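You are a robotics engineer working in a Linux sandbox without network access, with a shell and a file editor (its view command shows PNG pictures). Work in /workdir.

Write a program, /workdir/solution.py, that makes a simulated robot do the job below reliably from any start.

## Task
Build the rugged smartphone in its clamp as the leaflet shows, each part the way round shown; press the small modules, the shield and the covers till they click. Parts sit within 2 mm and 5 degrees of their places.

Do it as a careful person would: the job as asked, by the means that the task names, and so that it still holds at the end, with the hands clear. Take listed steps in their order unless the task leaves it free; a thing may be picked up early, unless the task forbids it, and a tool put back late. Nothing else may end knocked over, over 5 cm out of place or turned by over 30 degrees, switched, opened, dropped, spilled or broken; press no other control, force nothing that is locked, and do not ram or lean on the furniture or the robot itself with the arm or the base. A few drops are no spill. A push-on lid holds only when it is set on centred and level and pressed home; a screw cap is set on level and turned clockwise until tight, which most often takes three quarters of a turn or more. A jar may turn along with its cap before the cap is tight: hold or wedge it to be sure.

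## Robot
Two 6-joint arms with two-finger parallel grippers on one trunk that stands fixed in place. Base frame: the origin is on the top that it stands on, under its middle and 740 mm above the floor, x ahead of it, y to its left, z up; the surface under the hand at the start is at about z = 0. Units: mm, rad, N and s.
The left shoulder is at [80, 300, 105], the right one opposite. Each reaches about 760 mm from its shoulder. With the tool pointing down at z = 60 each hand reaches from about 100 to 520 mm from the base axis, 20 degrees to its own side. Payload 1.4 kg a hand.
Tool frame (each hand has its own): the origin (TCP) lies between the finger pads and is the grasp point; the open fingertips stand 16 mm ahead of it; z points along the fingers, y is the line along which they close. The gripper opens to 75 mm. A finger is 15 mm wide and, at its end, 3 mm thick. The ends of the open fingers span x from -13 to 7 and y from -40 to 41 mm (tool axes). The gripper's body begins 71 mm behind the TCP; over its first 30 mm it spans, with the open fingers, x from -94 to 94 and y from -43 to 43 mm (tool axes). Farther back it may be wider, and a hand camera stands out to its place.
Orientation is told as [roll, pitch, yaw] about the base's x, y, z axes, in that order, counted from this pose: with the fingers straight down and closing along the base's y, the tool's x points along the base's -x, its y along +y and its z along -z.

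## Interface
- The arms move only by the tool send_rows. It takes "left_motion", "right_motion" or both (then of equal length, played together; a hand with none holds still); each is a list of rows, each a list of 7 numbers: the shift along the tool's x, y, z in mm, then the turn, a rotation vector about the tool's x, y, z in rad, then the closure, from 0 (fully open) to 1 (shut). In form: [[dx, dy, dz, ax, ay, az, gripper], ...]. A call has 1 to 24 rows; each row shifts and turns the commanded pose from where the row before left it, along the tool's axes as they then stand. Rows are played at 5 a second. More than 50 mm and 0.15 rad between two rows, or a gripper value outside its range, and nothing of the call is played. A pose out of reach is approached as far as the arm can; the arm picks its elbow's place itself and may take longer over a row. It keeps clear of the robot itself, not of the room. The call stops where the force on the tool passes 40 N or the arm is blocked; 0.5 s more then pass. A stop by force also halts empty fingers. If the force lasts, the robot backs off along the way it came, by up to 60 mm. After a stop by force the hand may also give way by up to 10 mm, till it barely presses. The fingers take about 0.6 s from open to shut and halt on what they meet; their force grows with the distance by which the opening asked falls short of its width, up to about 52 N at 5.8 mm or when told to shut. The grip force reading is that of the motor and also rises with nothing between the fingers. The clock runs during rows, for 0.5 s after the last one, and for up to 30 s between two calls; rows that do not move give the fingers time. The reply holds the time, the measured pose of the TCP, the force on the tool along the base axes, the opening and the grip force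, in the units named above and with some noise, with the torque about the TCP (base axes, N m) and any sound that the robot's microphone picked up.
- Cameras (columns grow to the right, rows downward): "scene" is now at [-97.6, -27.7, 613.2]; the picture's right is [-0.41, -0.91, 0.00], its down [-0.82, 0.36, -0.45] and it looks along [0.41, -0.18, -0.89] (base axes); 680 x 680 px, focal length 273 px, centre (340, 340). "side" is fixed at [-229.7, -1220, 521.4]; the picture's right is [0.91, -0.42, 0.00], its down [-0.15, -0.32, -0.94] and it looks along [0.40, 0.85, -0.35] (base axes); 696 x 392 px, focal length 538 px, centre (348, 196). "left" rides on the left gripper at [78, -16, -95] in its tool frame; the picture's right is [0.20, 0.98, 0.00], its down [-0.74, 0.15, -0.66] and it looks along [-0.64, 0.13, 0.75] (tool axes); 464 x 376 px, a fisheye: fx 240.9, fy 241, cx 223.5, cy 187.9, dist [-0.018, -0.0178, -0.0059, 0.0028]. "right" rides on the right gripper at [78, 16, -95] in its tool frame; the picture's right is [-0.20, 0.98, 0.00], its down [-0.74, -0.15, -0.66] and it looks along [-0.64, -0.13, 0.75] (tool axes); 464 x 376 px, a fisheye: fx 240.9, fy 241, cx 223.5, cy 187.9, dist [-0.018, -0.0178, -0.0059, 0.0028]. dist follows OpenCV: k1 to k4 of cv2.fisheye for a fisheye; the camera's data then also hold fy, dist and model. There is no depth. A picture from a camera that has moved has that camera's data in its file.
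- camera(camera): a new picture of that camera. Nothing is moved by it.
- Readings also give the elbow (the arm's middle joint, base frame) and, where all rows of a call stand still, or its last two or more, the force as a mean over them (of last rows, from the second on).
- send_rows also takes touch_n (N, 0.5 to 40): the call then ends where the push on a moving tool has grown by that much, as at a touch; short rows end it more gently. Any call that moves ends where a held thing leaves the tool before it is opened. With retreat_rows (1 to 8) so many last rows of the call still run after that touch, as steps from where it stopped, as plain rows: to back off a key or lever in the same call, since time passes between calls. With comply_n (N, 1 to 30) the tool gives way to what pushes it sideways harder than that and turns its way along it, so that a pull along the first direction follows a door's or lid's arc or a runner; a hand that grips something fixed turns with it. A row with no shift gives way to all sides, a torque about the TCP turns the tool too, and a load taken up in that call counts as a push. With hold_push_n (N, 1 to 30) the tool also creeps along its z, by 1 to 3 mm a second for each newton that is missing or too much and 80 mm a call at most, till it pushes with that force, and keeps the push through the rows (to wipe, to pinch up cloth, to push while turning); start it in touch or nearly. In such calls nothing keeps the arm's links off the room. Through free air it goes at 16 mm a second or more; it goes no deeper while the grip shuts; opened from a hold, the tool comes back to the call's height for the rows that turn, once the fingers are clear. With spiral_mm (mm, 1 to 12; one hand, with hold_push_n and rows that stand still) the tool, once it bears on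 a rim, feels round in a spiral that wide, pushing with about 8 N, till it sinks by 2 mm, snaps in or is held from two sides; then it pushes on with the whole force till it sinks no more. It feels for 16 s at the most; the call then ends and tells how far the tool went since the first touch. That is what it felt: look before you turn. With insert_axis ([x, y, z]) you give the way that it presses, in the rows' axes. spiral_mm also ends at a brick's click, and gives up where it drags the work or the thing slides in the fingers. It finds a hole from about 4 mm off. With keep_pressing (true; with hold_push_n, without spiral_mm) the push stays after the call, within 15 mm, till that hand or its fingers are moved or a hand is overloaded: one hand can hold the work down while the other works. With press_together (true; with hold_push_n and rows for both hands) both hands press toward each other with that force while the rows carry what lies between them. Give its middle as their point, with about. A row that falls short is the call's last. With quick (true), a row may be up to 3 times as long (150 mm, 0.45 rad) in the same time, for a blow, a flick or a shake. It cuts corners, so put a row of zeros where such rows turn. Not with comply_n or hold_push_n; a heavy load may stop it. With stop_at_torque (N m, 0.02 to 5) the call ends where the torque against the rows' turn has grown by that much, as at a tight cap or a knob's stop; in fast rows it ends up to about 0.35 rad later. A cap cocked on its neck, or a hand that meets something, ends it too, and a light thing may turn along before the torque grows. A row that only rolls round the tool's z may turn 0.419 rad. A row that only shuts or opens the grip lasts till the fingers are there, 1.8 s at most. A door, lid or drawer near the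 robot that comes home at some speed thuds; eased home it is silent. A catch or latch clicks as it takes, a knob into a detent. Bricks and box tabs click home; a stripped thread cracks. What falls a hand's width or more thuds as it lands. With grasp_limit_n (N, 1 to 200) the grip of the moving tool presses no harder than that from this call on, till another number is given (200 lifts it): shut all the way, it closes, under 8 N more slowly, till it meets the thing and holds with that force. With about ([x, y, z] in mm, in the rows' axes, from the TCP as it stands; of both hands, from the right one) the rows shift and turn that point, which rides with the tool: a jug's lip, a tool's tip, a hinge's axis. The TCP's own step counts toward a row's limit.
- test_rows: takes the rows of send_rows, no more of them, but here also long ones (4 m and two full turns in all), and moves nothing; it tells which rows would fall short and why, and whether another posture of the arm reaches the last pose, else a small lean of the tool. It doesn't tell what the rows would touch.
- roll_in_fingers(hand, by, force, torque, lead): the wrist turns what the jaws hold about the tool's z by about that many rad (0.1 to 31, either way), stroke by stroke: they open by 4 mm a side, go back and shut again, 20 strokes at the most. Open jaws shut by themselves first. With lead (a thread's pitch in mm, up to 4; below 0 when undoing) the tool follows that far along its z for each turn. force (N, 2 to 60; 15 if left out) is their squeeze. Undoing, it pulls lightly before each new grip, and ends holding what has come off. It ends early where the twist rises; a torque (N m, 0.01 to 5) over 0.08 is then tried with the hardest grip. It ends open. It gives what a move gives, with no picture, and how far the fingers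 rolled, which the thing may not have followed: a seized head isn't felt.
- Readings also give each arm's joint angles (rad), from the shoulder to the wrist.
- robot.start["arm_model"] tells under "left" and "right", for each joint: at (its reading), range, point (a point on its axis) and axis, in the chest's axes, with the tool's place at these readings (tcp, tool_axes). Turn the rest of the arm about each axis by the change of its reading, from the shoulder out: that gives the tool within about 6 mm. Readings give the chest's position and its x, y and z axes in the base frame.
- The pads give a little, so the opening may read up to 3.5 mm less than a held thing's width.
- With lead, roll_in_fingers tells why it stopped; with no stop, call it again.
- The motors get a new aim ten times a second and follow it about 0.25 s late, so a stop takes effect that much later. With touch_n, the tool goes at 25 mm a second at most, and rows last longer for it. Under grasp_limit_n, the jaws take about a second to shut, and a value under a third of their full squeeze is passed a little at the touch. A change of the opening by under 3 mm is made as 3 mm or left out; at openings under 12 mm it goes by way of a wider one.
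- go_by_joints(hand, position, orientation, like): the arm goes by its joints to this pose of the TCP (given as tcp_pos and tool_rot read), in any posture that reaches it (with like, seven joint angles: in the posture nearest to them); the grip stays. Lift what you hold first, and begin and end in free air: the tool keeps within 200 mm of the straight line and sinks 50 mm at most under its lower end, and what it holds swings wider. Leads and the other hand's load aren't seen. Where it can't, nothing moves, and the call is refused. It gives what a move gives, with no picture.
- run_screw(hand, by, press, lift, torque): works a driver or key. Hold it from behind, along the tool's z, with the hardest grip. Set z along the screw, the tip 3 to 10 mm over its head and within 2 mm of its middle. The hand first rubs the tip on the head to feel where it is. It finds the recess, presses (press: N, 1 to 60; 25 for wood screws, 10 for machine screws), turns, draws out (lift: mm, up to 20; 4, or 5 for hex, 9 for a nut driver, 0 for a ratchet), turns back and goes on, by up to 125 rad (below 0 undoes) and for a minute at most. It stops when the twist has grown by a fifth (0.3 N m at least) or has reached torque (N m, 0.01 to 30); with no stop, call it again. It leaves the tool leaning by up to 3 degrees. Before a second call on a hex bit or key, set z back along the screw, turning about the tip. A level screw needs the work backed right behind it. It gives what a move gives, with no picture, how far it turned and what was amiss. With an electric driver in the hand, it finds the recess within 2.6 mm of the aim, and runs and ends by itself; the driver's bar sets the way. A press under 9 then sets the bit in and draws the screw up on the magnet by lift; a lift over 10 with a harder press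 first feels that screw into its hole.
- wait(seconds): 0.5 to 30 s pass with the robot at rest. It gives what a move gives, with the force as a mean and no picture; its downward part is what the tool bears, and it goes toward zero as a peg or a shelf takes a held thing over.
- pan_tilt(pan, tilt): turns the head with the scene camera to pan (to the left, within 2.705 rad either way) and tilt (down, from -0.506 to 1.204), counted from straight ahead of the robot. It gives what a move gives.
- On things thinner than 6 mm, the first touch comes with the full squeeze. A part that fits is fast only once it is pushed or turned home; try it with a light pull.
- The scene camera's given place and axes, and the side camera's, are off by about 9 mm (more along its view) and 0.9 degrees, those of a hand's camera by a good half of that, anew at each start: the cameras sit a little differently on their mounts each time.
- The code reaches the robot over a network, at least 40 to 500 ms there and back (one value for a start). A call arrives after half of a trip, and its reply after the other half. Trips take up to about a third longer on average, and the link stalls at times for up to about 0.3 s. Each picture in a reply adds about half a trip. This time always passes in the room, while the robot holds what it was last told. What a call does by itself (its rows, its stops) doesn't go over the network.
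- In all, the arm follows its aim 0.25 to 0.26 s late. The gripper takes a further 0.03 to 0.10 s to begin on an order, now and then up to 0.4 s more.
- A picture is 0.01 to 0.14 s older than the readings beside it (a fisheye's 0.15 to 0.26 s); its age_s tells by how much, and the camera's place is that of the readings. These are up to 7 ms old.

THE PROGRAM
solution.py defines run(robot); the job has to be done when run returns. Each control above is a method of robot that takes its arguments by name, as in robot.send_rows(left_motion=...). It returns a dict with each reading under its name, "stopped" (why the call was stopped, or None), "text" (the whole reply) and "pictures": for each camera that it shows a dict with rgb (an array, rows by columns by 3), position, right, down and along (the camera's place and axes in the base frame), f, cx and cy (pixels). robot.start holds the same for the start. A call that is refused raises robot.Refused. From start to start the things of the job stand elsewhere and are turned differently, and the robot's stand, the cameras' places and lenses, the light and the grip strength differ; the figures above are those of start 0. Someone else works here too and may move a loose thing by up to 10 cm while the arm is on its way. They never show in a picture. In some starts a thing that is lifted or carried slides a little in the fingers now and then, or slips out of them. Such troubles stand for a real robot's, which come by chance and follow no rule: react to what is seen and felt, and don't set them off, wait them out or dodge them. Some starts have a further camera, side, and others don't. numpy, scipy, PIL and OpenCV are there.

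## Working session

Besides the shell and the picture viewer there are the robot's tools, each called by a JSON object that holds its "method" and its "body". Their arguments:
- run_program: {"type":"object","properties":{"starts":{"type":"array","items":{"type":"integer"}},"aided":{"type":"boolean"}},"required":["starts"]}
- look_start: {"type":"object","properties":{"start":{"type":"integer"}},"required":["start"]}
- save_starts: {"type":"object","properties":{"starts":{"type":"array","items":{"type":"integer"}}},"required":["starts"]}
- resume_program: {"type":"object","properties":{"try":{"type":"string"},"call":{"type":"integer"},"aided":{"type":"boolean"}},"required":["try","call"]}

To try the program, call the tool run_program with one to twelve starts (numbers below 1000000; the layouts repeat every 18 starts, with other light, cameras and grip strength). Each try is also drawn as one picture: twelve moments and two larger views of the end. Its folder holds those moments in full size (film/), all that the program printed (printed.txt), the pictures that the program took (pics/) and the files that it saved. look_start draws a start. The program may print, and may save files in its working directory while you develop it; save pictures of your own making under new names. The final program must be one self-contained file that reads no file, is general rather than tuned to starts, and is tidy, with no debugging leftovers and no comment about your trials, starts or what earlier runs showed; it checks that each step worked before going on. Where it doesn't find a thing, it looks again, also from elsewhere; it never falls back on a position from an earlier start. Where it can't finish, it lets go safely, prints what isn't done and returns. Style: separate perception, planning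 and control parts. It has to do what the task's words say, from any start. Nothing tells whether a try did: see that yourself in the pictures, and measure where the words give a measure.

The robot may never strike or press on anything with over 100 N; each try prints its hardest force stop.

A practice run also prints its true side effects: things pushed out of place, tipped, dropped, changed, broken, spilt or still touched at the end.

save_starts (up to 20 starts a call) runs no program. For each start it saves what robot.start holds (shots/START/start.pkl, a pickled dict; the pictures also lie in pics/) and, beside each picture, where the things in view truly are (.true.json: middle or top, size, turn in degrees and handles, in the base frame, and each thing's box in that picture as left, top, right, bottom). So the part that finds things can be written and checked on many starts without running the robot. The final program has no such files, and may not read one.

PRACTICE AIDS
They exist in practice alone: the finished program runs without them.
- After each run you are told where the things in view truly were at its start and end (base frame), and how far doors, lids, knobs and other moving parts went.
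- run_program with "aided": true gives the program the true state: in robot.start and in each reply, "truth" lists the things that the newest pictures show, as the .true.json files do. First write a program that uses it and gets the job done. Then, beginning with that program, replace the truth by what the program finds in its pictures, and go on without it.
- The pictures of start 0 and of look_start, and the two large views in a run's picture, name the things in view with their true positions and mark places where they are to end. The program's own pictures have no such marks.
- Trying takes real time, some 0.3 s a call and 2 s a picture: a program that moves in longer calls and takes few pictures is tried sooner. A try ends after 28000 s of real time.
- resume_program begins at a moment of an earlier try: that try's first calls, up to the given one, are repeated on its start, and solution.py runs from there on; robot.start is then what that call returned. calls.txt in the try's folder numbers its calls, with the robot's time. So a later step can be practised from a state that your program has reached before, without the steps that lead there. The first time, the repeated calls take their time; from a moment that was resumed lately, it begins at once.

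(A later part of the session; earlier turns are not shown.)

```bash
cd /workdir && cat src/c_vision.py src/d_world.py
```

```text
# ======================================================================================
# Perception: cameras, ray casting of the shapes, and fitting a shape to a picture
# ======================================================================================


class Picture:
    """One picture with its lens model and the camera pose that came with it."""

    def __init__(self, data, camera=None):
        self.camera = camera
        self.rgb = np.asarray(data["rgb"], np.float32)
        self.focal = np.array([data["f"], data.get("fy", data["f"])])
        self.centre = np.array([data["cx"], data["cy"]])
        self.dist = np.asarray(data["dist"]) if data.get("model") == "fisheye" else None
        self.pose = pose(data["position"], orthonormal(np.stack([data["right"], data["down"], data["along"]], 1)))
        self.size = np.array(self.rgb.shape[1::-1])
        colours = self.rgb[::4, ::4].reshape(-1, 3)
        red, _, blue = ((colours + 1) / (colours[:, 1:2] + 1)).T
        bluish = (red > 0.6) & (red < 0.95) & (blue > red * 1.18) & (blue < 1.45) & (colours[:, 1] > 50)
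        self.table_colour = np.median(colours[bluish], 0) if bluish.sum() > 50 else TABLE.copy()

    def _stretch(self, angle):
        k, square = self.dist, angle * angle
        return 1 + square * (k[0] + square * (k[1] + square * (k[2] + square * k[3])))

    def project(self, points):
        """Pixels of points given in the camera's frame."""
        if self.dist is None:
            return self.centre + self.focal * points[..., :2] / np.maximum(points[..., 2:], 1e-3)
        radius = np.hypot(points[..., :1], points[..., 1:2]) + 1e-9
        angle = np.minimum(np.arctan2(radius, points[..., 2:]), 1.4)
        return self.centre + self.focal * points[..., :2] * (angle * self._stretch(angle) / radius)

    def rays(self, pixels):
        """Unit directions of pixels in the camera's frame."""
        plane = (pixels - self.centre) / self.focal
        if self.dist is None:
            return unit(np.concatenate([plane, np.ones_like(plane[..., :1])], -1))
        radius = np.hypot(plane[..., :1], plane[..., 1:]) + 1e-9
        angle = radius
        for _ in range(6):
            angle = np.minimum(radius / self._stretch(angle), 1.4)
        return np.concatenate([plane * np.sin(angle) / radius, np.cos(angle)], -1)

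    def inside(self, pixels, margin=1.0):
        result = np.all((pixels >= margin) & (pixels <= self.size - 1 - margin), -1)
        if self.dist is not None:
            result &= np.linalg.norm((pixels - self.centre) / self.focal, axis=-1) < 0.97 - margin / self.focal[0]
        return result

    def sample(self, pixels):
        """Colours at a two-dimensional array of pixel positions."""
        return cv2.remap(self.rgb, pixels.astype(np.float32), None, cv2.INTER_CUBIC, borderMode=cv2.BORDER_REPLICATE)

    def paint(self, colours):
        """The colours that surfaces are expected to have under this picture's light."""
        return np.minimum(colours * (self.table_colour / TABLE), 255).astype(np.float32)


class Shape:
    """A rigid thing made of convex solids, each given as (corner points, colour, trust in its edges)."""

    def __init__(self, solids, outline_only=False):
        self.outline_only = outline_only
        planes, colours, edges, sides, trusts, self.spans, centres, radii = [], [], [], [], [], [], [], []
        for points, colour, trust in solids:
            hull, first = ConvexHull(points), len(planes)
            _, keep, face = np.unique(hull.equations.round(3) + 0.0, axis=0, return_index=True, return_inverse=True)
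            face, decal = face.ravel(), np.ptp(points[:, 2]) < 0.25
            for plane in hull.equations[keep]:
                planes.append(plane)
                colours.append(np.array(colour, float) * (1.0 if decal else 0.68 + 0.32 * abs(plane[2])))
            for a, triangle in enumerate(hull.simplices if trust else ()):
                for corner, b in enumerate(hull.neighbors[a]):
                    ends = points[np.delete(triangle, corner)]
                    if a < b and face[a] != face[b] and not (decal and ends[:, 2].min() < points[:, 2].max()):
                        edges.append(ends)
                        sides.append((first + face[a], first + face[b]))
                        trusts.append(trust)
            self.spans.append((first, len(planes)))
            centres.append(0.5 * (points.min(0) + points.max(0)))
            radii.append(np.linalg.norm(points - centres[-1], axis=1).max())
        self.planes, self.colours = np.array(planes), np.array(colours)
        self.edges, self.sides = np.array(edges).reshape(-1, 2, 3), np.array(sides, int).reshape(-1, 2)
        self.centres, self.radii, self.trust = np.array(centres), np.array(radii), np.array(trusts)
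        self.corners = np.concatenate([solid[0] for solid in solids])

    def cast(self, placement, rays):
        """Index of the face that each ray from the camera meets first (or -1), and one over its distance."""
        eye = inverse(placement)[:3, 3]
        local = np.ascontiguousarray((rays @ placement[:3, :3]).T, np.float32)
        height = self.planes[:, :3] @ eye + self.planes[:, 3]
        scaled = (-self.planes[:, :3] / np.where(np.abs(height) < 1e-6, 1e-6, height)[:, None]).astype(np.float32)
        distance = np.linalg.norm(self.centres - eye, axis=1)
        cone = np.where(distance > self.radii, np.sqrt(np.maximum(1 - (self.radii / distance) ** 2, 0)), -1)
        near = unit(self.centres - eye).astype(np.float32) @ local > cone[:, None] - 1e-5
        faces, nearness = np.full(len(rays), -1), np.zeros(len(rays), np.float32)
        for solid in np.flatnonzero(near.any(1)):
            first, last = self.spans[solid]
            front = height[first:last] > 0
            if not front.any():
                continue
            index = np.flatnonzero(near[solid])
            reach = scaled[first:last] @ local[:, index]
            entry = reach[front]
            closest = entry.min(0)
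            hit = (closest > reach[~front].max(0)) & (closest > nearness[index])
            faces[index[hit]] = first + np.flatnonzero(front)[entry[:, hit].argmin(0)]
            nearness[index[hit]] = closest[hit]
        return faces, nearness


def cast(bodies, rays):
    """Face labels of rays through bodies [(shape, pose in the camera's frame)] and each label's colour.

    Label 0 is the table, then follow the faces of the bodies in their order."""
    flat = rays.reshape(-1, 3)
    labels, nearest, colours = np.zeros(len(flat), int), np.zeros(len(flat), np.float32), [TABLE[None]]
    for shape, placement in bodies:
        faces, nearness = shape.cast(placement, flat)
        closer = nearness > nearest
        labels[closer], nearest[closer] = faces[closer] + sum(map(len, colours)), nearness[closer]
        colours.append(shape.colours)
    return labels.reshape(rays.shape[:-1]), np.concatenate(colours)


def hidden(bodies, points):
    """Which points in the camera's frame have one of the bodies before them."""
    flat = points.reshape(-1, 3)
    nearest = np.max([shape.cast(placement, unit(flat))[1] for shape, placement in bodies] + [np.zeros(len(flat))], 0)
    return (nearest * (np.linalg.norm(flat, axis=1) - 1.5) > 1).reshape(points.shape[:-1])


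STEP = 0.5
PROFILE = (np.arange(20) - 9.5) * STEP
BLUR = np.exp(-0.5 * ((PROFILE[3:-3, None] - PROFILE) / 0.85) ** 2).astype(np.float32)
BLUR /= BLUR.sum(1, keepdims=True)
OPPONENT = np.array([[0.58, 0.58, 0.58], [1.0, -1.0, 0.0], [0.58, 0.58, -1.15]], np.float32)


class Edges:
    """Short colour profiles across the visible edges of a shape, as predicted and as found in a picture."""

    def __init__(self, picture, shape, placement, others, limit=600):
        self.picture = picture
        eye = inverse(placement)[:3, 3]
        facing = (shape.planes[:, :3] @ eye + shape.planes[:, 3] > 0)[shape.sides].any(1)
        ends, sides = shape.edges[facing], shape.sides[facing]
        length = np.linalg.norm(np.diff(picture.project(moved(placement, ends)), axis=1)[:, 0], axis=1)
        counts = np.round(length / max(1.2, length.sum() / (1.6 * limit)) + 0.2).astype(int)
        edge = np.repeat(np.arange(len(ends)), counts)
        along = (np.arange(len(edge)) - np.repeat(np.cumsum(counts) - counts, counts) + 0.5) / counts[edge]
        direction = ends[edge, 1] - ends[edge, 0]
        points = ends[edge, 0] + along[:, None] * direction
        pixels = picture.project(moved(placement, points))
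        tangents = unit(picture.project(moved(placement, points + 0.05 * unit(direction))) - pixels)
        normals = tangents[:, ::-1] * (1, -1)
        bodies = [(shape, placement)] + list(others)
        beside, _ = cast(bodies, picture.rays(pixels[:, None] + normals[:, None] * PROFILE[9:11, None]))
        seen = (beside[:, :, None] == sides[edge][:, None] + 1).any((1, 2)) & (beside[:, 0] != beside[:, 1])
        seen &= picture.inside(pixels, 4) & (beside <= len(shape.planes)).any(1)
        if shape.outline_only:
            seen &= ((beside == 0) | (beside > len(shape.planes))).any(1)
        self.points, self.pixels, self.normals = points[seen], pixels[seen], normals[seen]
        self.trust = shape.trust[facing][edge][seen]
        self.spacing = float(np.mean(length[edge] / counts[edge])) if len(edge) else 1.0
        self.labels, colours = cast(bodies, picture.rays(self._across(PROFILE)))
        self.nominal = picture.paint(colours)
        self.colours = self.nominal.copy()

    def _across(self, offsets):
        return self.pixels[:, None] + self.normals[:, None] * offsets[:, None]

    def observed(self, margin):
        """The picture's profiles, longer than the predicted ones by a margin of steps at each end."""
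        places = self._across((np.arange(len(BLUR) + 2 * margin) - (len(BLUR) - 1) / 2 - margin) * STEP)
        tangents = self.normals[:, None, ::-1] * (1, -1) * min(0.4 * self.spacing, 1.5)
        return (self.picture.sample(places - tangents) + self.picture.sample(places + tangents)) / 2

    def predicted(self):
        return BLUR @ self.colours[self.labels]

    def adapt_colours(self):
        """Let each face take the colour that it has in the picture; faces that hardly show keep their own."""
        labels, count = self.labels.ravel(), len(self.colours)
        weight = np.bincount(labels, np.tile(BLUR.sum(0), len(self.labels)), count)[:, None]
        observed = self.observed(0)
        for _ in range(8):
            error = (BLUR.T @ (observed - self.predicted())).reshape(-1, 3)
            pull = np.stack([np.bincount(labels, error[:, channel], count) for channel in range(3)], 1)
            self.colours += (1.3 * (pull + 0.5 * (self.nominal - self.colours)) / (weight + 1)).astype(np.float32)
            np.clip(self.colours, 0, 255, out=self.colours)

    def match(self, reach):
        """Shifts along the normals, how well each profile matches at each shift (up to 1), and its contrast."""
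        margin = int(np.ceil(reach / STEP))
        window = np.hanning(len(BLUR) + 1)[1:-1, None].astype(np.float32) ** 0.5
        wanted = np.diff(self.predicted() @ OPPONENT.T, axis=1) * window
        found = np.diff(self.observed(margin) @ OPPONENT.T, axis=1)
        found = np.lib.stride_tricks.sliding_window_view(found, len(window), 1) * window[:, 0]
        contrast = np.sqrt((wanted ** 2).sum((1, 2)))
        energy = np.sqrt((found ** 2).sum((2, 3)) + 16 + 0.04 * contrast[:, None] ** 2)
        score = np.einsum("nkc,nsck->ns", wanted, found) / energy / (contrast[:, None] + 1e-3)
        return np.arange(-margin, margin + 1) * STEP, score, contrast

    def jacobian(self, placement):
        """How far each edge point moves along its normal for a twist of the shape in its own frame."""
        gradient = np.stack([((self.picture.project(moved(placement, self.points + 0.01 * axis)) - self.pixels)
                              * self.normals).sum(1) / 0.01 for axis in np.eye(3)], 1)
        return np.concatenate([gradient, np.cross(self.points, gradient)], 1)


class Fit:
    """A shape's pose in the camera's frame, refined from a guess with the given spread (a twist's covariance).

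    information and pull are the picture's own normal equations for a twist from the pose found; support is the
    share of the shape's visible edges that were found where they belong."""

    def __init__(self, picture, shape, guess, spread, others=(), reaches=(4, 2, 1.5), limit=600):
        prior = np.linalg.inv(np.diag(np.square(spread)) if np.ndim(spread) == 1 else spread)
        self.pose, self.support, self.count, self.edges = guess, 0.0, 0, None
        self.information, self.pull = np.zeros((6, 6)), np.zeros(6)
        for reach in reaches:
            edges = Edges(picture, shape, self.pose, others, limit)
            if len(edges.points) < 12:
                self.support = 0.0
                return
            if reach <= 2:
                edges.adapt_colours()
            step = self._solve(edges, reach, prior, to_twist(inverse(guess) @ self.pose))
            self.pose, self.edges, self.count = self.pose @ from_twist(step), edges, len(edges.points)

    def _solve(self, edges, reach, prior, offset):
        shifts, score, contrast = edges.match(reach + 1)
        jacobian = edges.jacobian(self.pose)
        strength = edges.trust * contrast ** 2 / (contrast ** 2 + 12.0 ** 2)
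        left, middle, right = score[:, :-2], score[:, 1:-1], score[:, 2:]
        peaks = (middle >= left) & (middle > right) & (middle > 0.3)
        places = shifts[1:-1] + STEP * np.where(peaks, 0.5 * (left - right) / np.minimum(left + right - 2 * middle, -1e-6), 0)
        quality = np.where(peaks, middle ** 4, 0)
        trust = strength * min(edges.spacing, 4.0) / 1.2 ** 2
        step = np.zeros(6)
        for width in np.r_[np.geomspace(max(0.7 * reach, 0.5), 0.5, 8), 0.5, 0.5]:
            share = quality * np.exp(-0.5 * ((places - (jacobian @ step)[:, None]) / width) ** 2)
            total = share.sum(1)
            target = (share * places).sum(1) / (total + 1e-9)
            belief = total / (total + 0.15)
            self.information = jacobian.T @ (jacobian * (trust * belief)[:, None])
            pull = jacobian.T @ (trust * belief * target)
            step = np.linalg.solve(self.information + prior, pull - prior @ offset)
        self.pull = pull - self.information @ step
        self.support = float((strength * belief).sum() / (strength.sum() + 1e-9))
        return step


def log_colours(rgb):
    """Brightness and two colour differences, on a scale on which a change of the light only adds a constant."""
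    return np.log(np.maximum(rgb, 0).astype(np.float32) + 12) @ (OPPONENT.T * np.float32([0.8, 1.5, 1.5]))


def detail(image, valid, width):
    """What is left of a picture once its slow changes are taken out; zero where it is not valid."""
    weight = valid.astype(np.float32)[..., None]
    slow = cv2.GaussianBlur(image * weight, (0, 0), width) / (cv2.GaussianBlur(weight, (0, 0), width)[..., None] + 1e-3)
    return (image - slow) * weight


def grid(half_width, half_depth, cell, height):
    x, y = np.meshgrid(*(np.arange(-round(half / cell), round(half / cell) + 1) * cell for half in (half_width, half_depth)))
    return np.stack([x, y, np.full_like(x, height)], -1)


def search(picture, shape, guess, radius, turns, cell, height, others=()):
    """Slide and turn a shape in its own plane, around a guess in the camera's frame.

    Gives (likeness, pose) for each turn, the best first."""
    half = np.max([np.abs(shape.corners @ rotation((0, 0, turn)).T).max(0) for turn in turns], 0)[:2] + 3 * cell
    margin = int(np.ceil(radius / cell))
    points = moved(guess, grid(*(half + margin * cell), cell, height))
    pixels = picture.project(points)
    valid = picture.inside(pixels) & ~hidden(others, points)
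    width = max(2.5, 0.12 * half.min() / cell + 1)
    image = detail(cv2.GaussianBlur(log_colours(picture.sample(pixels)), (0, 0), 0.6), valid, width)
    rays = unit(points[margin:points.shape[0] - margin, margin:points.shape[1] - margin])
    found = []
    for turn in turns:
        labels, colours = cast([(shape, guess @ flat_pose(0, 0, turn))], rays)
        model = cv2.GaussianBlur(log_colours(picture.paint(colours))[labels], (0, 0), 0.8)
        cover = cv2.dilate(np.float32(labels > 0), np.ones((5, 5)))
        model = detail(model, np.ones_like(cover), width) * cover[..., None]
        power = (model ** 2).sum(2)
        likeness = cv2.matchTemplate(image, model, cv2.TM_CCORR) / np.sqrt(
            (np.maximum(cv2.matchTemplate((image ** 2).sum(2), cover, cv2.TM_CCORR), 0) + 0.05 * power.sum())
            * (np.maximum(cv2.matchTemplate(np.float32(valid), power, cv2.TM_CCORR), 0) + 0.1 * power.sum()) + 1e-9)
        row, column = np.unravel_index(likeness.argmax(), likeness.shape)
        found.append((float(likeness[row, column]), guess @ flat_pose((column - margin) * cell, (row - margin) * cell, turn)))
    return sorted(found, key=lambda item: -item[0])


# ======================================================================================
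# Perception: where the hands and the things truly are
# ======================================================================================

HANDS = ("left", "right")
JOINTS = [0, 1, 3, 4, 5, 6]
LINK_WEIGHTS = np.array([13.7, 10.8, 7.8, 7.8])


def read_pose(reply, hand):
    roll, pitch, yaw = reply[hand + "_tool_rot"]
    axes = rotation((0, 0, yaw)) @ rotation((0, pitch, 0)) @ rotation((roll, 0, 0)) @ DOWN
    return pose(reply[hand + "_tcp_pos"], axes)


class Chain:
    """The six joints of an arm: a swivel, three joints in one plane, a wrist that swings sideways, and a roll."""

    def __init__(self, start, hand):
        model = start["arm_model"][hand]
        chest = pose(start["chest position"], orthonormal(np.array(start["chest axes"]).T))
        self.rest, self.limits = np.array(model["at"])[JOINTS], np.array(model["range"])[JOINTS]
        self.points = moved(chest, np.array(model["point"])[JOINTS])
        self.axes = unit(np.array(model["axis"])[JOINTS]) @ chest[:3, :3].T
        self.tool = chest @ pose(model["tcp"], orthonormal(np.array(model["tool_axes"]).T))
        wrist = self.points[5] + self.axes[5] * (self.axes[5] @ (self.points[4] - self.points[5]))
        self.wrist_in_tool = moved(inverse(self.tool), wrist)
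        self.heading = np.arctan2(*(wrist - self.points[0])[1::-1])
        self.plane = np.cross(self.axes[1], UP) + 1j * UP
        self.links = np.diff(np.vstack([self.points[1:4], wrist]), axis=0) @ self.plane
        self.across = np.cross(self.axes[4], self.axes[5])

    def forward(self, angles):
        """The tool's pose, and a point on each joint's axis and its direction."""
        motion, points, axes = np.eye(4), [], []
        for axis, point, angle in zip(self.axes, self.points, angles - self.rest):
            points.append(moved(motion, point))
            axes.append(motion[:3, :3] @ axis)
            motion = motion @ screw(axis, point, angle)
        return motion @ self.tool, np.array(points), np.array(axes)

    def solve(self, tool):
        """Joint angles for a pose of the tool, whatever their limits; None if the arm is too short."""
        heading = np.arctan2(*(moved(tool, self.wrist_in_tool) - self.points[0])[1::-1])
        swivel = wrapped(heading - self.heading) * np.sign(self.axes[0, 2])
        tool = screw(self.axes[0], self.points[0], -swivel) @ tool
        turn = tool[:3, :3] @ self.tool[:3, :3].T
        pointing, normal = turn @ self.axes[5], self.axes[1]
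        swing = (np.arcsin(np.clip(normal @ pointing, -1, 1)) - np.arcsin(normal @ self.axes[5])) * np.sign(normal @ self.across)
        swung = rotation(self.axes[4] * swing)
        pitch = -np.angle((pointing @ self.plane) / (swung @ self.axes[5] @ self.plane))
        rolled = (rotation(normal * pitch) @ swung).T @ turn @ self.axes[4]
        roll = np.arctan2(-rolled @ self.across, rolled @ self.axes[4])
        upper, fore, hand = self.links
        span = (moved(tool, self.wrist_in_tool) - self.points[1]) @ self.plane - hand * np.exp(-1j * pitch)
        bend = (abs(span) ** 2 - abs(upper) ** 2 - abs(fore) ** 2) / (2 * abs(upper * fore))
        if abs(bend) > 1:
            return None
        elbow = np.arccos(bend) + np.angle(fore / upper)
        shoulder = -np.angle(span / (upper + fore * np.exp(-1j * elbow)))
        return self.rest + (swivel, shoulder, elbow, pitch - shoulder - elbow, swing, roll)

    def margin(self, angles):
        """How far the joints are from the nearest limit."""
        return -1.0 if angles is None else min((angles - self.limits[:, 0]).min(), (self.limits[:, 1] - angles).min())


class Posture:
    """An arm as its motors read it. direction tells for each joint which way it moved last."""

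    def __init__(self, chain, angles, direction):
        self.angles, self.direction = angles, direction
        self.tool, self.points, self.axes = chain.forward(angles)
        centres = np.vstack([(self.points[1:4] + self.points[2:5]) / 2, 0.7 * self.points[5] + 0.3 * self.tool[:3, 3]])
        carried = np.arange(4) >= np.array([0, 0, 1, 2, 3, 3])[:, None]
        levers = np.einsum("jlc,jc->jl", centres - self.points[:, None], np.cross(-UP, self.axes))
        load = (levers * carried) @ LINK_WEIGHTS / 1000
        self.causes = np.stack([np.ones(6), load, direction, np.ones(6)])


# What a joint's true angle has beyond its reading: an offset, a sag for each N m of load, a slack against
# the way it last moved, and a drift that changes from posture to posture. Expected values and their spreads:
JOINT_ERRORS = DEG * np.array([[0, 0, 0, 0, 0, 0], [0, 0.04, 0.1, 0.45, 0.85, 0.4],
                               [-0.1, -0.045, 0, 0, -0.04, -0.05], [0, 0, 0, 0, 0, 0]])
JOINT_SPREADS = DEG * np.array([[1.5, 1.2, 1.2, 2, 2, 2.5], [0, 0.03, 0.08, 0.3, 0.4, 0.3],
                                [0.03, 0.02, 0.02, 0.02, 0.02, 0.03], [0.07, 0.07, 0.05, 0.1, 0.18, 0.12]])
DRIFT_RANGE = 0.6
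SLACK = np.maximum(np.abs(JOINT_ERRORS[2]), 0.04 * DEG)


class World:
    """A Kalman filter over the arms' errors, the cameras' mounts and the poses of all things.

    A frame is a pose in the base frame together with its twist's derivatives by the filter's states."""

    def __init__(self, start):
        self.values, self.slots, self.holder, self.covariance = {}, {}, {}, np.zeros((0, 0))
        self.chains = {hand: Chain(start, hand) for hand in HANDS}
        self.postures, self.gaps = {}, {}
        for hand in HANDS:
            self.read(hand, start)
            mount = inverse(read_pose(start, hand)) @ Picture(start["pictures"][hand]).pose
            self.set((hand, "joints"), JOINT_ERRORS.copy(), JOINT_SPREADS.ravel())
            self.set((hand, "stand"), np.eye(4), [0.7, 0.7, 0.7, 0.001, 0.001, 0.001])
            self.set((hand, "mount"), mount, [3.5, 3.5, 7, 0.01, 0.01, 0.01])
        self.set(("scene", "mount"), np.eye(4), [7, 7, 12, 0.015, 0.015, 0.015])

    def set(self, key, value, spread):
        """Give a state a new value, and forget what was known of it."""
        if key not in self.slots:
            self.slots[key] = slice(len(self.covariance), len(self.covariance) + len(spread))
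            self.covariance = np.pad(self.covariance, (0, len(spread)))
        self.values[key], self.holder[key] = value, None
        self.covariance[self.slots[key]] = self.covariance[:, self.slots[key]] = 0
        self.loosen(key, spread)

    def loosen(self, key, spread):
        self.covariance[self.slots[key], self.slots[key]] += np.diag(np.square(spread))

    def read(self, hand, reply):
        """Take in an arm's newest readings."""
        chain, before = self.chains[hand], self.postures.get(hand)
        angles, direction = chain.solve(read_pose(reply, hand)), np.zeros(6)
        self.gaps[hand] = reply[hand + "_finger_gap"]
        if angles is None:
            angles = np.array(reply[hand + "_joint angles"])[JOINTS]
        if before:
            step = angles - before.angles
            direction = np.clip(before.direction + step / SLACK, -1, 1)
            kept = np.ones(24)
            kept[18:] = np.exp(-(np.abs(step) + 0.3 * np.abs(step).max()) / DRIFT_RANGE)
            slot = self.slots[hand, "joints"]
            self.values[hand, "joints"] *= kept.reshape(4, 6)
            self.covariance[slot] *= kept[:, None]
            self.covariance[:, slot] *= kept
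            self.loosen((hand, "joints"), JOINT_SPREADS.ravel() * np.sqrt(1 - kept ** 2))
        self.postures[hand] = Posture(chain, angles, direction)

    def _fixed(self, matrix):
        return matrix, np.zeros((6, len(self.covariance)))

    def _extended(self, frame, key):
        result, derivatives = frame[0] @ self.values[key], frame[1].copy()
        derivatives[:, self.slots[key]] += adjoint(result)
        return result, derivatives

    def tool(self, hand):
        posture = self.postures[hand]
        motion, derivatives = self._extended(self._fixed(np.eye(4)), (hand, "stand"))
        errors, twists = (self.values[hand, "joints"] * posture.causes).sum(0), []
        for axis, point, error in zip(posture.axes, posture.points, errors):
            direction = motion[:3, :3] @ axis
            twists.append(np.r_[np.cross(moved(motion, point), direction), direction])
            motion = motion @ screw(axis, point, error)
        derivatives[:, self.slots[hand, "joints"]] = np.tile(np.transpose(twists), 4) * posture.causes.ravel()
        return motion @ posture.tool, derivatives

    def camera(self, picture):
        carrier = self.tool(picture.camera) if picture.camera in HANDS else self._fixed(picture.pose)
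        return self._extended(carrier, (picture.camera, "mount"))

    def thing(self, name):
        if name in HANDS:
            return self.tool(name)
        return self._extended(self.tool(self.holder[name]) if self.holder[name] else self._fixed(np.eye(4)), name)

    def things(self):
        return [key for key in self.values if isinstance(key, str)]

    def where(self, name):
        return self.thing(name)[0]

    def seen_from(self, frame, name):
        """A thing's pose in a frame, and the derivatives of its own twist."""
        place, derivatives = self.thing(name)
        return inverse(frame[0]) @ place, adjoint(inverse(place)) @ (derivatives - frame[1])

    def expect(self, picture, name):
        """A thing's pose in a picture's camera frame, and its covariance."""
        placement, derivatives = self.seen_from(self.camera(picture), name)
        return placement, derivatives @ self.covariance @ derivatives.T

    def hand_over(self, name, holder):
        """From now on the thing moves with this hand, or with none."""
        frame = self.tool(holder) if holder else self._fixed(np.eye(4))
        self.values[name], derivatives = self.seen_from(frame, name)
        change = np.eye(len(self.covariance))
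        change[self.slots[name]] = derivatives
        self.covariance, self.holder[name] = change @ self.covariance @ change.T, holder

    def update(self, frame_of, name, found, information, pull, noise):
        """Take in the normal equations for a thing's twist from the pose found in a frame.

        noise is the covariance of the errors that those equations leave out."""
        damping = np.linalg.inv(np.eye(6) + information @ noise)
        information, pull, taken = damping @ information, damping @ pull, np.zeros(len(self.covariance))
        for _ in range(2):
            placement, derivatives = self.seen_from(frame_of(), name)
            shared = self.covariance @ derivatives.T
            gain = shared @ np.linalg.inv(np.eye(6) + information @ derivatives @ shared)
            step = gain @ (pull - information @ (to_twist(inverse(found) @ placement) - derivatives @ taken)) - taken
            for key, slot in self.slots.items():
                if key[1] == "joints":
                    self.values[key] = self.values[key] + step[slot].reshape(4, 6)
                else:
                    self.values[key] = self.values[key] @ from_twist(step[slot])
            taken += step
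        self.covariance -= gain @ information @ shared.T
        self.covariance = (self.covariance + self.covariance.T) / 2

    def touch(self, name, point, height, spread):
        """Take in the height of a point of a hand or a thing."""
        place = self.where(name)
        up = place[2, :3]
        row = np.r_[up, np.cross(point, up)] / spread
        self.update(lambda: self._fixed(np.eye(4)), name, place, np.outer(row, row),
                    row * (height - moved(place, point)[2]) / spread, np.zeros((6, 6)))

    def errors(self, hand, angles):
        """What the joints would truly have beyond their readings at these angles."""
        posture = Posture(self.chains[hand], angles, np.zeros(6))
        return (self.values[hand, "joints"] * posture.causes)[:2].sum(0)

    def angles_for(self, hand, target):
        """The angles that the motors would read with the tool truly at the target; None if it is too far."""
        angles = self.chains[hand].solve(inverse(self.values[hand, "stand"]) @ target)
        return None if angles is None else angles - self.errors(hand, angles)
```

```bash
cd /workdir && cat src/e_sight.py src/f_plan.py src/g_hand.py
```

```text
# ======================================================================================
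# Perception: taking pictures, and measuring the things in them
# ======================================================================================

SHAPES = {name: Shape(solids) for name, solids in {**SOLIDS, "phone": phone_solids()}.items()}


def on_table(shift, turn):
    """The spread of a thing that lies flat on the table."""
    return np.array([shift, shift, 0.05, 1e-4, 1e-4, turn])


class Sight:
    """Takes pictures and tells the world what they show."""

    def __init__(self, robot, world):
        self.robot, self.world, self.finger_shapes = robot, world, {}

    def take(self, camera):
        return Picture(self.robot.camera(camera=camera)["pictures"][camera], camera)

    def shape(self, name):
        if name not in HANDS:
            return SHAPES[name]
        gap = round(self.world.gaps[name], 1)
        if gap not in self.finger_shapes:
            self.finger_shapes[gap] = Shape(finger_solids(gap), outline_only=True)
        return self.finger_shapes[gap]

    def in_front(self, picture, name, placement=None, slack=0.0):
        """The other things, in the camera's frame, that may show beside or before this one."""
        camera = inverse(self.world.camera(picture)[0])
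        placement = camera @ self.world.where(name) if placement is None else placement
        radius = np.linalg.norm(self.shape(name).corners, axis=1).max() + slack
        bodies = []
        for other in self.world.things() + [picture.camera] * (picture.camera in HANDS):
            place = camera @ self.world.where(other)
            reach = radius / np.linalg.norm(placement[:3, 3]) + (
                np.linalg.norm(self.shape(other).corners, axis=1).max() / np.linalg.norm(place[:3, 3]))
            if other != name and np.linalg.norm(unit(place[:3, 3]) - unit(placement[:3, 3])) < reach:
                bodies.append((self.shape(other), place))
        return bodies

    def _noise(self, picture, name, placement):
        """The errors that remain in a fit because a shape is not quite like the real thing."""
        eye = inverse(placement)[:3, 3]
        distance, size = np.linalg.norm(eye), np.ptp(self.shape(name).corners[:, :2], axis=0).mean()
        blur = 0.12 * distance / picture.focal[0]
        noise = np.diag([blur ** 2] * 3 + [(2 * blur / size) ** 2] * 3)
        noise[:3, :3] += np.outer(eye, eye) * (2.5 * blur / size) ** 2
        return noise

    def fit(self, picture, name, radius=0.0, turn=0.0):
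        """The best fit of a thing near where it is expected, or within a radius and a turn of there."""
        guess, spread = self.world.expect(picture, name)
        shape, distance = self.shape(name), np.linalg.norm(guess[:3, 3])
        pixel, size = distance / picture.focal[0], np.ptp(shape.corners, axis=0)
        radius = max(radius, 3 * np.sqrt(spread[0, 0] + spread[1, 1] + spread[2, 2]))
        turn = max(turn, 3 * np.sqrt(spread[5, 5]))
        others = self.in_front(picture, name, guess, radius)
        if name not in HANDS and max(radius, turn * size.max() / 2) > 5 * pixel:
            cell = max(1.2 * pixel, size.max() / 90)
            step = min(2.5 * cell / size.max(), 0.2)
            turns = np.arange(-(turn // step), turn // step + 1) * step
            height = FLOOR if name == "phone" else size[2] - 1
            guess = search(picture, shape, guess, radius + 2 * cell, turns, cell, height, others)[0][1]
            spread = spread + np.diag(np.square([cell, cell, 0, 0, 0, step]))
        spread = spread + np.diag(np.square([0.3, 0.3, 0.3, 0.003, 0.003, 0.003]))
        if name in HANDS and radius > 8:
            tries = [Fit(picture, shape, shifted(guess, (x, y, 0)), 2 * spread, others, (6, 4, 2, 1.5), 250)
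                     for x in (-5, 0, 5) for y in (-5, 0, 5)]
            guess = max(tries, key=lambda each: each.support).pose
        fit = Fit(picture, shape, guess, 2 * spread, others, (4, 2, 1.5), 900 if name == "phone" else 500)
        fit.noise = self._noise(picture, name, fit.pose)
        expected, spread = self.world.expect(picture, name)
        error, covariance = to_twist(inverse(fit.pose) @ expected), spread + fit.noise
        weight = np.linalg.solve(np.eye(6) + fit.information @ covariance, fit.information)
        error -= np.linalg.solve(fit.information + np.linalg.inv(covariance), fit.pull)
        fit.surprise = float(error @ weight @ error)
        return fit

    def accept(self, picture, name, fit):
        self.world.update(lambda: self.world.camera(picture), name, fit.pose, fit.information, fit.pull, fit.noise)

    def measure(self, picture, name, support=0.5, surprise=40):
        """Take in a thing's pose from a picture, if it is found where it is expected."""
        fit = self.fit(picture, name)
        good = fit.support >= support and fit.surprise <= surprise and fit.count >= 30
        TRACE(name, fit, good)
        if good:
            self.accept(picture, name, fit)
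        return good

    def shows(self, picture, name, within):
        place = self.world.expect(picture, name)[0][:3, 3]
        return np.linalg.norm(place) < within and place[2] > 0 and picture.inside(picture.project(place), 12)
# ======================================================================================
# Planning: what is in the way, how to take a part, and how to get there
# ======================================================================================

TIP = np.array([1.5, 0.0, 16.0])
TIP_HALF_WIDTH = 5.0
TRAVEL_HEIGHT = 62.0
TILTS = (0.0, -0.12, -0.24, -0.36, -0.48, 0.15, 0.3, 0.45)
LEAFLET_LEAN = 36 * DEG
FINGER_POINTS = np.array([section[corner] + across * (section[corner + 1] - section[corner])
                          for section in [FINGER[i] + share * (FINGER[i + 1] - FINGER[i])
                                          for i, shares in ((0, (0, 0.2, 0.45, 0.7)), (1, (0, 0.3, 0.6, 1))) for share in shares]
                          for corner in (0, 2) for across in (0, 0.5, 1)]
                         + [(x, y, TIP[2]) for x in (-3.5, 1.5, 6.5) for y in (0, 2.6)])
BODY_POINTS = np.array([(-52, 0, -108), (0, 0, -108), (58, 0, -105), (-44, 0, -145)])


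def tip_of(tool):
    return moved(tool, TIP)


def tool_at(tip, yaw, tilt=0.0):
    """The tool with its fingertips at a point; a tilt below zero lowers the camera's side."""
    return pose(tip, rotation((0, 0, yaw)) @ rotation((0, tilt, 0)) @ DOWN) @ pose(-TIP)


class Hold:
    """One way of holding a part: tool is the tool's pose in the part's frame."""

    def __init__(self, hand, grip, quarter, tilt):
        self.hand, self.grip, self.quarter, self.tilt = hand, grip, quarter, tilt
        _, x, y, self.width, height = grip
        self.tool = tool_at((x, y, height + TIP_HALF_WIDTH * abs(np.sin(tilt))), quarter * np.pi / 2, tilt)

    def kind(self, part):
        """Holds of the same kind are the same but for turns that don't show on the part."""
        return self.hand, self.grip[1:], self.quarter % (4 // part.turns), self.tilt


def holds_of(part):
    return [Hold(hand, grip, quarter, tilt) for hand in HANDS for grip in part.grips
            for quarter in ((1, 3) if grip[0] == "x" else (0, 2)) for tilt in TILTS]


class Room:
    """Everything that a hand has to keep clear of, as boxes, at one moment."""

    def __init__(self, world, leaflet, seated, hand, without=()):
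        self.world, self.hand, self.chain = world, hand, world.chains[hand]
        phone = world.where("phone")
        boxes = [(leaflet @ pose((0, 0, 0), rotation((0, LEAFLET_LEAN, 0))) @ pose((100, 0, 160)), (100, 210, 170), 14),
                 (pose((0, 0, 400)), (22, 22, 400), 10), (pose(), (45, 45, 25), 4),
                 (phone, (123, 43.5, 7), 1.5), (phone @ pose((114, 0, 0)), (10, 9, 23), 3)]
        boxes += [(phone @ pose((side * 89, 0, 0)), (7, 27, 18), 0.5) for side in (1, -1)]
        boxes += [(phone @ pose((side * 80.75, 0, 0)), (1.5, 39, 22), 0) for side in (1, -1)]
        boxes += [(phone @ pose((0, side * 37.55, 0)), (82, 1.5, 22), 0) for side in (1, -1)]
        for name in world.things():
            if name in PARTS and name not in without and not world.holder[name]:
                for points, _, _ in SOLIDS[name]:
                    if np.ptp(points[:, 2]) > 0.5:
                        centre = world.where(name) @ pose((points.min(0) + points.max(0)) / 2)
                        boxes.append((centre, np.ptp(points, axis=0) / 2, 0 if name in seated else 3))
        for arm, chain in world.chains.items():
            foot = pose(chain.points[0] * (1, 1, 0))
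            boxes += [(foot, (38, 100, 20), 3)] + [(foot, (36, 36, 145), 3)]
            if arm != hand:
                posture = world.postures[arm]
                for centre in np.vstack([self._arm_points(posture.points, 1), moved(posture.tool, BODY_POINTS), posture.tool[:3, 3]]):
                    boxes.append((pose(centre), (42, 42, 42), 15))
        self.frames = np.array([inverse(box[0])[:3] for box in boxes])
        self.halves, self.margins = np.array([box[1] for box in boxes]), np.array([box[2] for box in boxes])

    @staticmethod
    def _arm_points(joints, first):
        return np.array([joints[i] + share * (joints[i + 1] - joints[i]) for i in range(first, 3) for share in (0.33, 0.67, 1)]
                        + [joints[4]])

    def distance(self, points, radii=0.0):
        """How far balls are from the nearest box, beyond its margin."""
        outside = np.abs(self.frames[:, :, :3] @ points.T + self.frames[:, :, 3:]) - self.halves[:, :, None]
        distance = np.linalg.norm(np.maximum(outside, 0), axis=1) + np.minimum(outside.max(1), 0)
        return (distance - self.margins[:, None] - radii).min(0)

    def clearance(self, tool, gap, margin=0.04):
        """The room around the fingers and around the rest of the arm at a pose; None if it is out of reach."""
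        angles = self.world.angles_for(self.hand, tool)
        if self.chain.margin(angles) < margin:
            return None
        joints = self.chain.forward(angles)[1]
        finger = FINGER_POINTS + (0, gap / 2, 0)
        balls = np.vstack([moved(tool, BODY_POINTS), self._arm_points(joints, 2)[1:]])
        upper_arm = joints[1] + np.linspace(0, 0.6, 4)[:, None] * (joints[2] - joints[1])
        own = np.linalg.norm(balls[:4, None] - upper_arm, axis=2).min() - 80
        return (self.distance(moved(tool, np.vstack([finger, finger * (1, -1, 1)]))).min(),
                min(self.distance(balls, 42).min(), own))

    def eased(self, tool, margin=0.06):
        """The pose, leaning about the fingertips as far as the wrist needs."""
        for _ in range(8):
            angles = self.world.angles_for(self.hand, tool)
            excess = 0.15 if angles is None else angles[3] - self.chain.limits[3, 1] + margin
            if excess <= 0:
                break
            tip = tip_of(tool)
            tool = screw(unit(np.cross(tip - self.chain.points[0], UP)), tip, min(excess + 0.005, 0.3)) @ tool
        return tool

    def _leg(self, start, end):
        """Poses along a straight line between two poses, kept off the arm's own foot."""
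        foot = self.chain.points[0] * (1, 1, 0)
        tips, facing = [tip_of(start) - foot, tip_of(end) - foot], []
        for tip, tool in zip(tips, (start, end)):
            local = rotation((0, 0, -np.arctan2(tip[1], tip[0]))) @ tool[:3, :3] @ DOWN
            yaw = np.arctan2(local[1, 0] - local[0, 1], local[0, 0] + local[1, 1])
            facing.append(np.r_[yaw, rotation_vector(local @ rotation((0, 0, -yaw)))])
        radii = [np.hypot(*tip[:2]) for tip in tips]
        count = int(max(np.linalg.norm(tips[1] - tips[0]) / 35, np.abs(facing[1] - facing[0]).max() / 0.14)) + 1
        poses = []
        for share in np.arange(1, count + 1) / count:
            tip, turn = tips[0] + share * (tips[1] - tips[0]), facing[0] + share * (facing[1] - facing[0])
            least = min(radii[0] + 900 * share, radii[1] + 900 * (1 - share), 240, max(radii))
            tip[:2] *= max(1, least / np.hypot(*tip[:2]))
            axes = rotation((0, 0, np.arctan2(tip[1], tip[0]))) @ rotation(turn[1:]) @ rotation((0, 0, turn[0])) @ DOWN
            poses.append(self.eased(pose(tip + foot, axes) @ pose(-TIP), 0.06 if share < 1 else 0.02))
        return poses

    def route(self, start, end, gap):
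        """Poses from one pose to another: up, across by the way with the most room, and down."""
        high = [self.eased(shifted(tool, UP * max(TRAVEL_HEIGHT - tip_of(tool)[2], 0))) for tool in (start, end)]
        foot, best = self.chain.points[0] * (1, 1, 0), None
        stops = [None] + [tool_at(foot + (radius * np.cos(heading), radius * np.sin(heading), TRAVEL_HEIGHT + 15), heading)
                          for radius in (270, 210, 330) for heading in (0, -0.5, 0.5, -0.9, 0.9)]
        for stop in stops:
            poses = self._leg(*high) if stop is None else self._leg(high[0], stop) + self._leg(stop, high[1])
            room = min(min(self.clearance(tool, gap, 0.0) or (-50,)) for tool in poses)
            if best is None or room > best[0] + 1:
                best = room, poses
            if room > 0:
                break
        rise = [self.eased(shifted(start, UP * lift), 0.02) for lift in (12, 25) if lift < tip_of(high[0])[2] - tip_of(start)[2]]
        return rise + high[:1] + best[1] + [end]

    def cost(self, hold, place, gap):
        """How awkward it is to hold a part that stands at a place; None if it can't be done."""
        tool = place @ hold.tool
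        low = self.clearance(tool, gap, 0.07)
        if low is None or min(low) < 0:
            return None
        high = self.clearance(self.eased(shifted(tool, UP * (TRAVEL_HEIGHT - tip_of(tool)[2]))), gap)
        if high is None or min(high) < 0:
            return None
        margin = self.chain.margin(self.world.angles_for(self.hand, tool))
        return 4 * hold.tilt ** 2 + 0.3 * abs(hold.tilt) + 2 * max(0.15 - margin, 0) + 0.3 * max(2 - low[0], 0) + 0.02 * max(10 - low[1], 0)
# ======================================================================================
# Control: one hand
# ======================================================================================

FULL_GAP = 75.0


class Hand:
    """Moves a hand to true poses. command is the pose that the motors were last told."""

    def __init__(self, robot, world, name):
        self.robot, self.world, self.name = robot, world, name
        self.command, self.closure, self.reply = world.postures[name].tool, 0.0, robot.start

    def tool(self):
        return self.world.where(self.name)

    def gap(self):
        return self.world.gaps[self.name]

    def send(self, rows, **options):
        """Play twists from the commanded pose on; tells whether all of them were played."""
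        for first in range(0, len(rows), 24):
            part = rows[first:first + 24]
            self.reply = self.robot.send_rows(
                **{self.name + "_motion": [[*map(float, row), self.closure] for row in part]}, **options)
            self.world.read(self.name, self.reply)
            CALL(self, part, options)
            if self.reply["stopped"] or "out of reach" in self.reply["text"]:
                self.command = self.world.postures[self.name].tool
                return False
            for row in part:
                self.command = self.command @ from_twist(row)
        return True

    def play(self, commands, step=45.0, **options):
        rows, before = [], self.command
        for command in commands:
            twist = to_twist(inverse(before) @ command)
            count = int(max(np.linalg.norm(twist[:3]) / step, np.linalg.norm(twist[3:]) / 0.145)) + 1
            between = [before @ from_twist(twist * i / count) for i in range(count + 1)]
            rows += [to_twist(inverse(a) @ b) for a, b in zip(between, between[1:])]
            before = command
        return self.send(rows, **options)

    def follow(self, poses, **options):
        """Go through true poses, as far as the model of the arm's errors tells."""
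        chain = self.world.chains[self.name]
        angles = [self.world.angles_for(self.name, tool) for tool in poses]
        return self.play([chain.forward(each)[0] for each in angles if each is not None], **options)

    def nudge(self, target, gain=1.0, **options):
        """Move the command by what the tool lacks of a true pose."""
        return self.play([self.command @ from_twist(gain * to_twist(inverse(self.tool()) @ target))], **options)

    def miss(self, target):
        """How far the fingertips are from a pose: sideways, upward and in angle."""
        error = tip_of(self.tool()) - tip_of(target)
        return np.hypot(*error[:2]), error[2], np.linalg.norm(to_twist(inverse(target) @ self.tool())[3:])

    def settle(self, target, sideways=0.5, upward=0.7, tries=12):
        """Nudge the hand, whose joints stick and jump, till it is near enough to a true pose."""
        for _ in range(tries):
            aside, above, turn = self.miss(target)
            if aside <= sideways and abs(above) <= upward and turn < 0.012:
                return True
            if not self.nudge(target, 0.9):
                break
        return False

    def set_gap(self, gap, **options):
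        self.closure = float(np.clip(1 - gap / FULL_GAP, 0, 1))
        return self.send([np.zeros(6)], **options)
```

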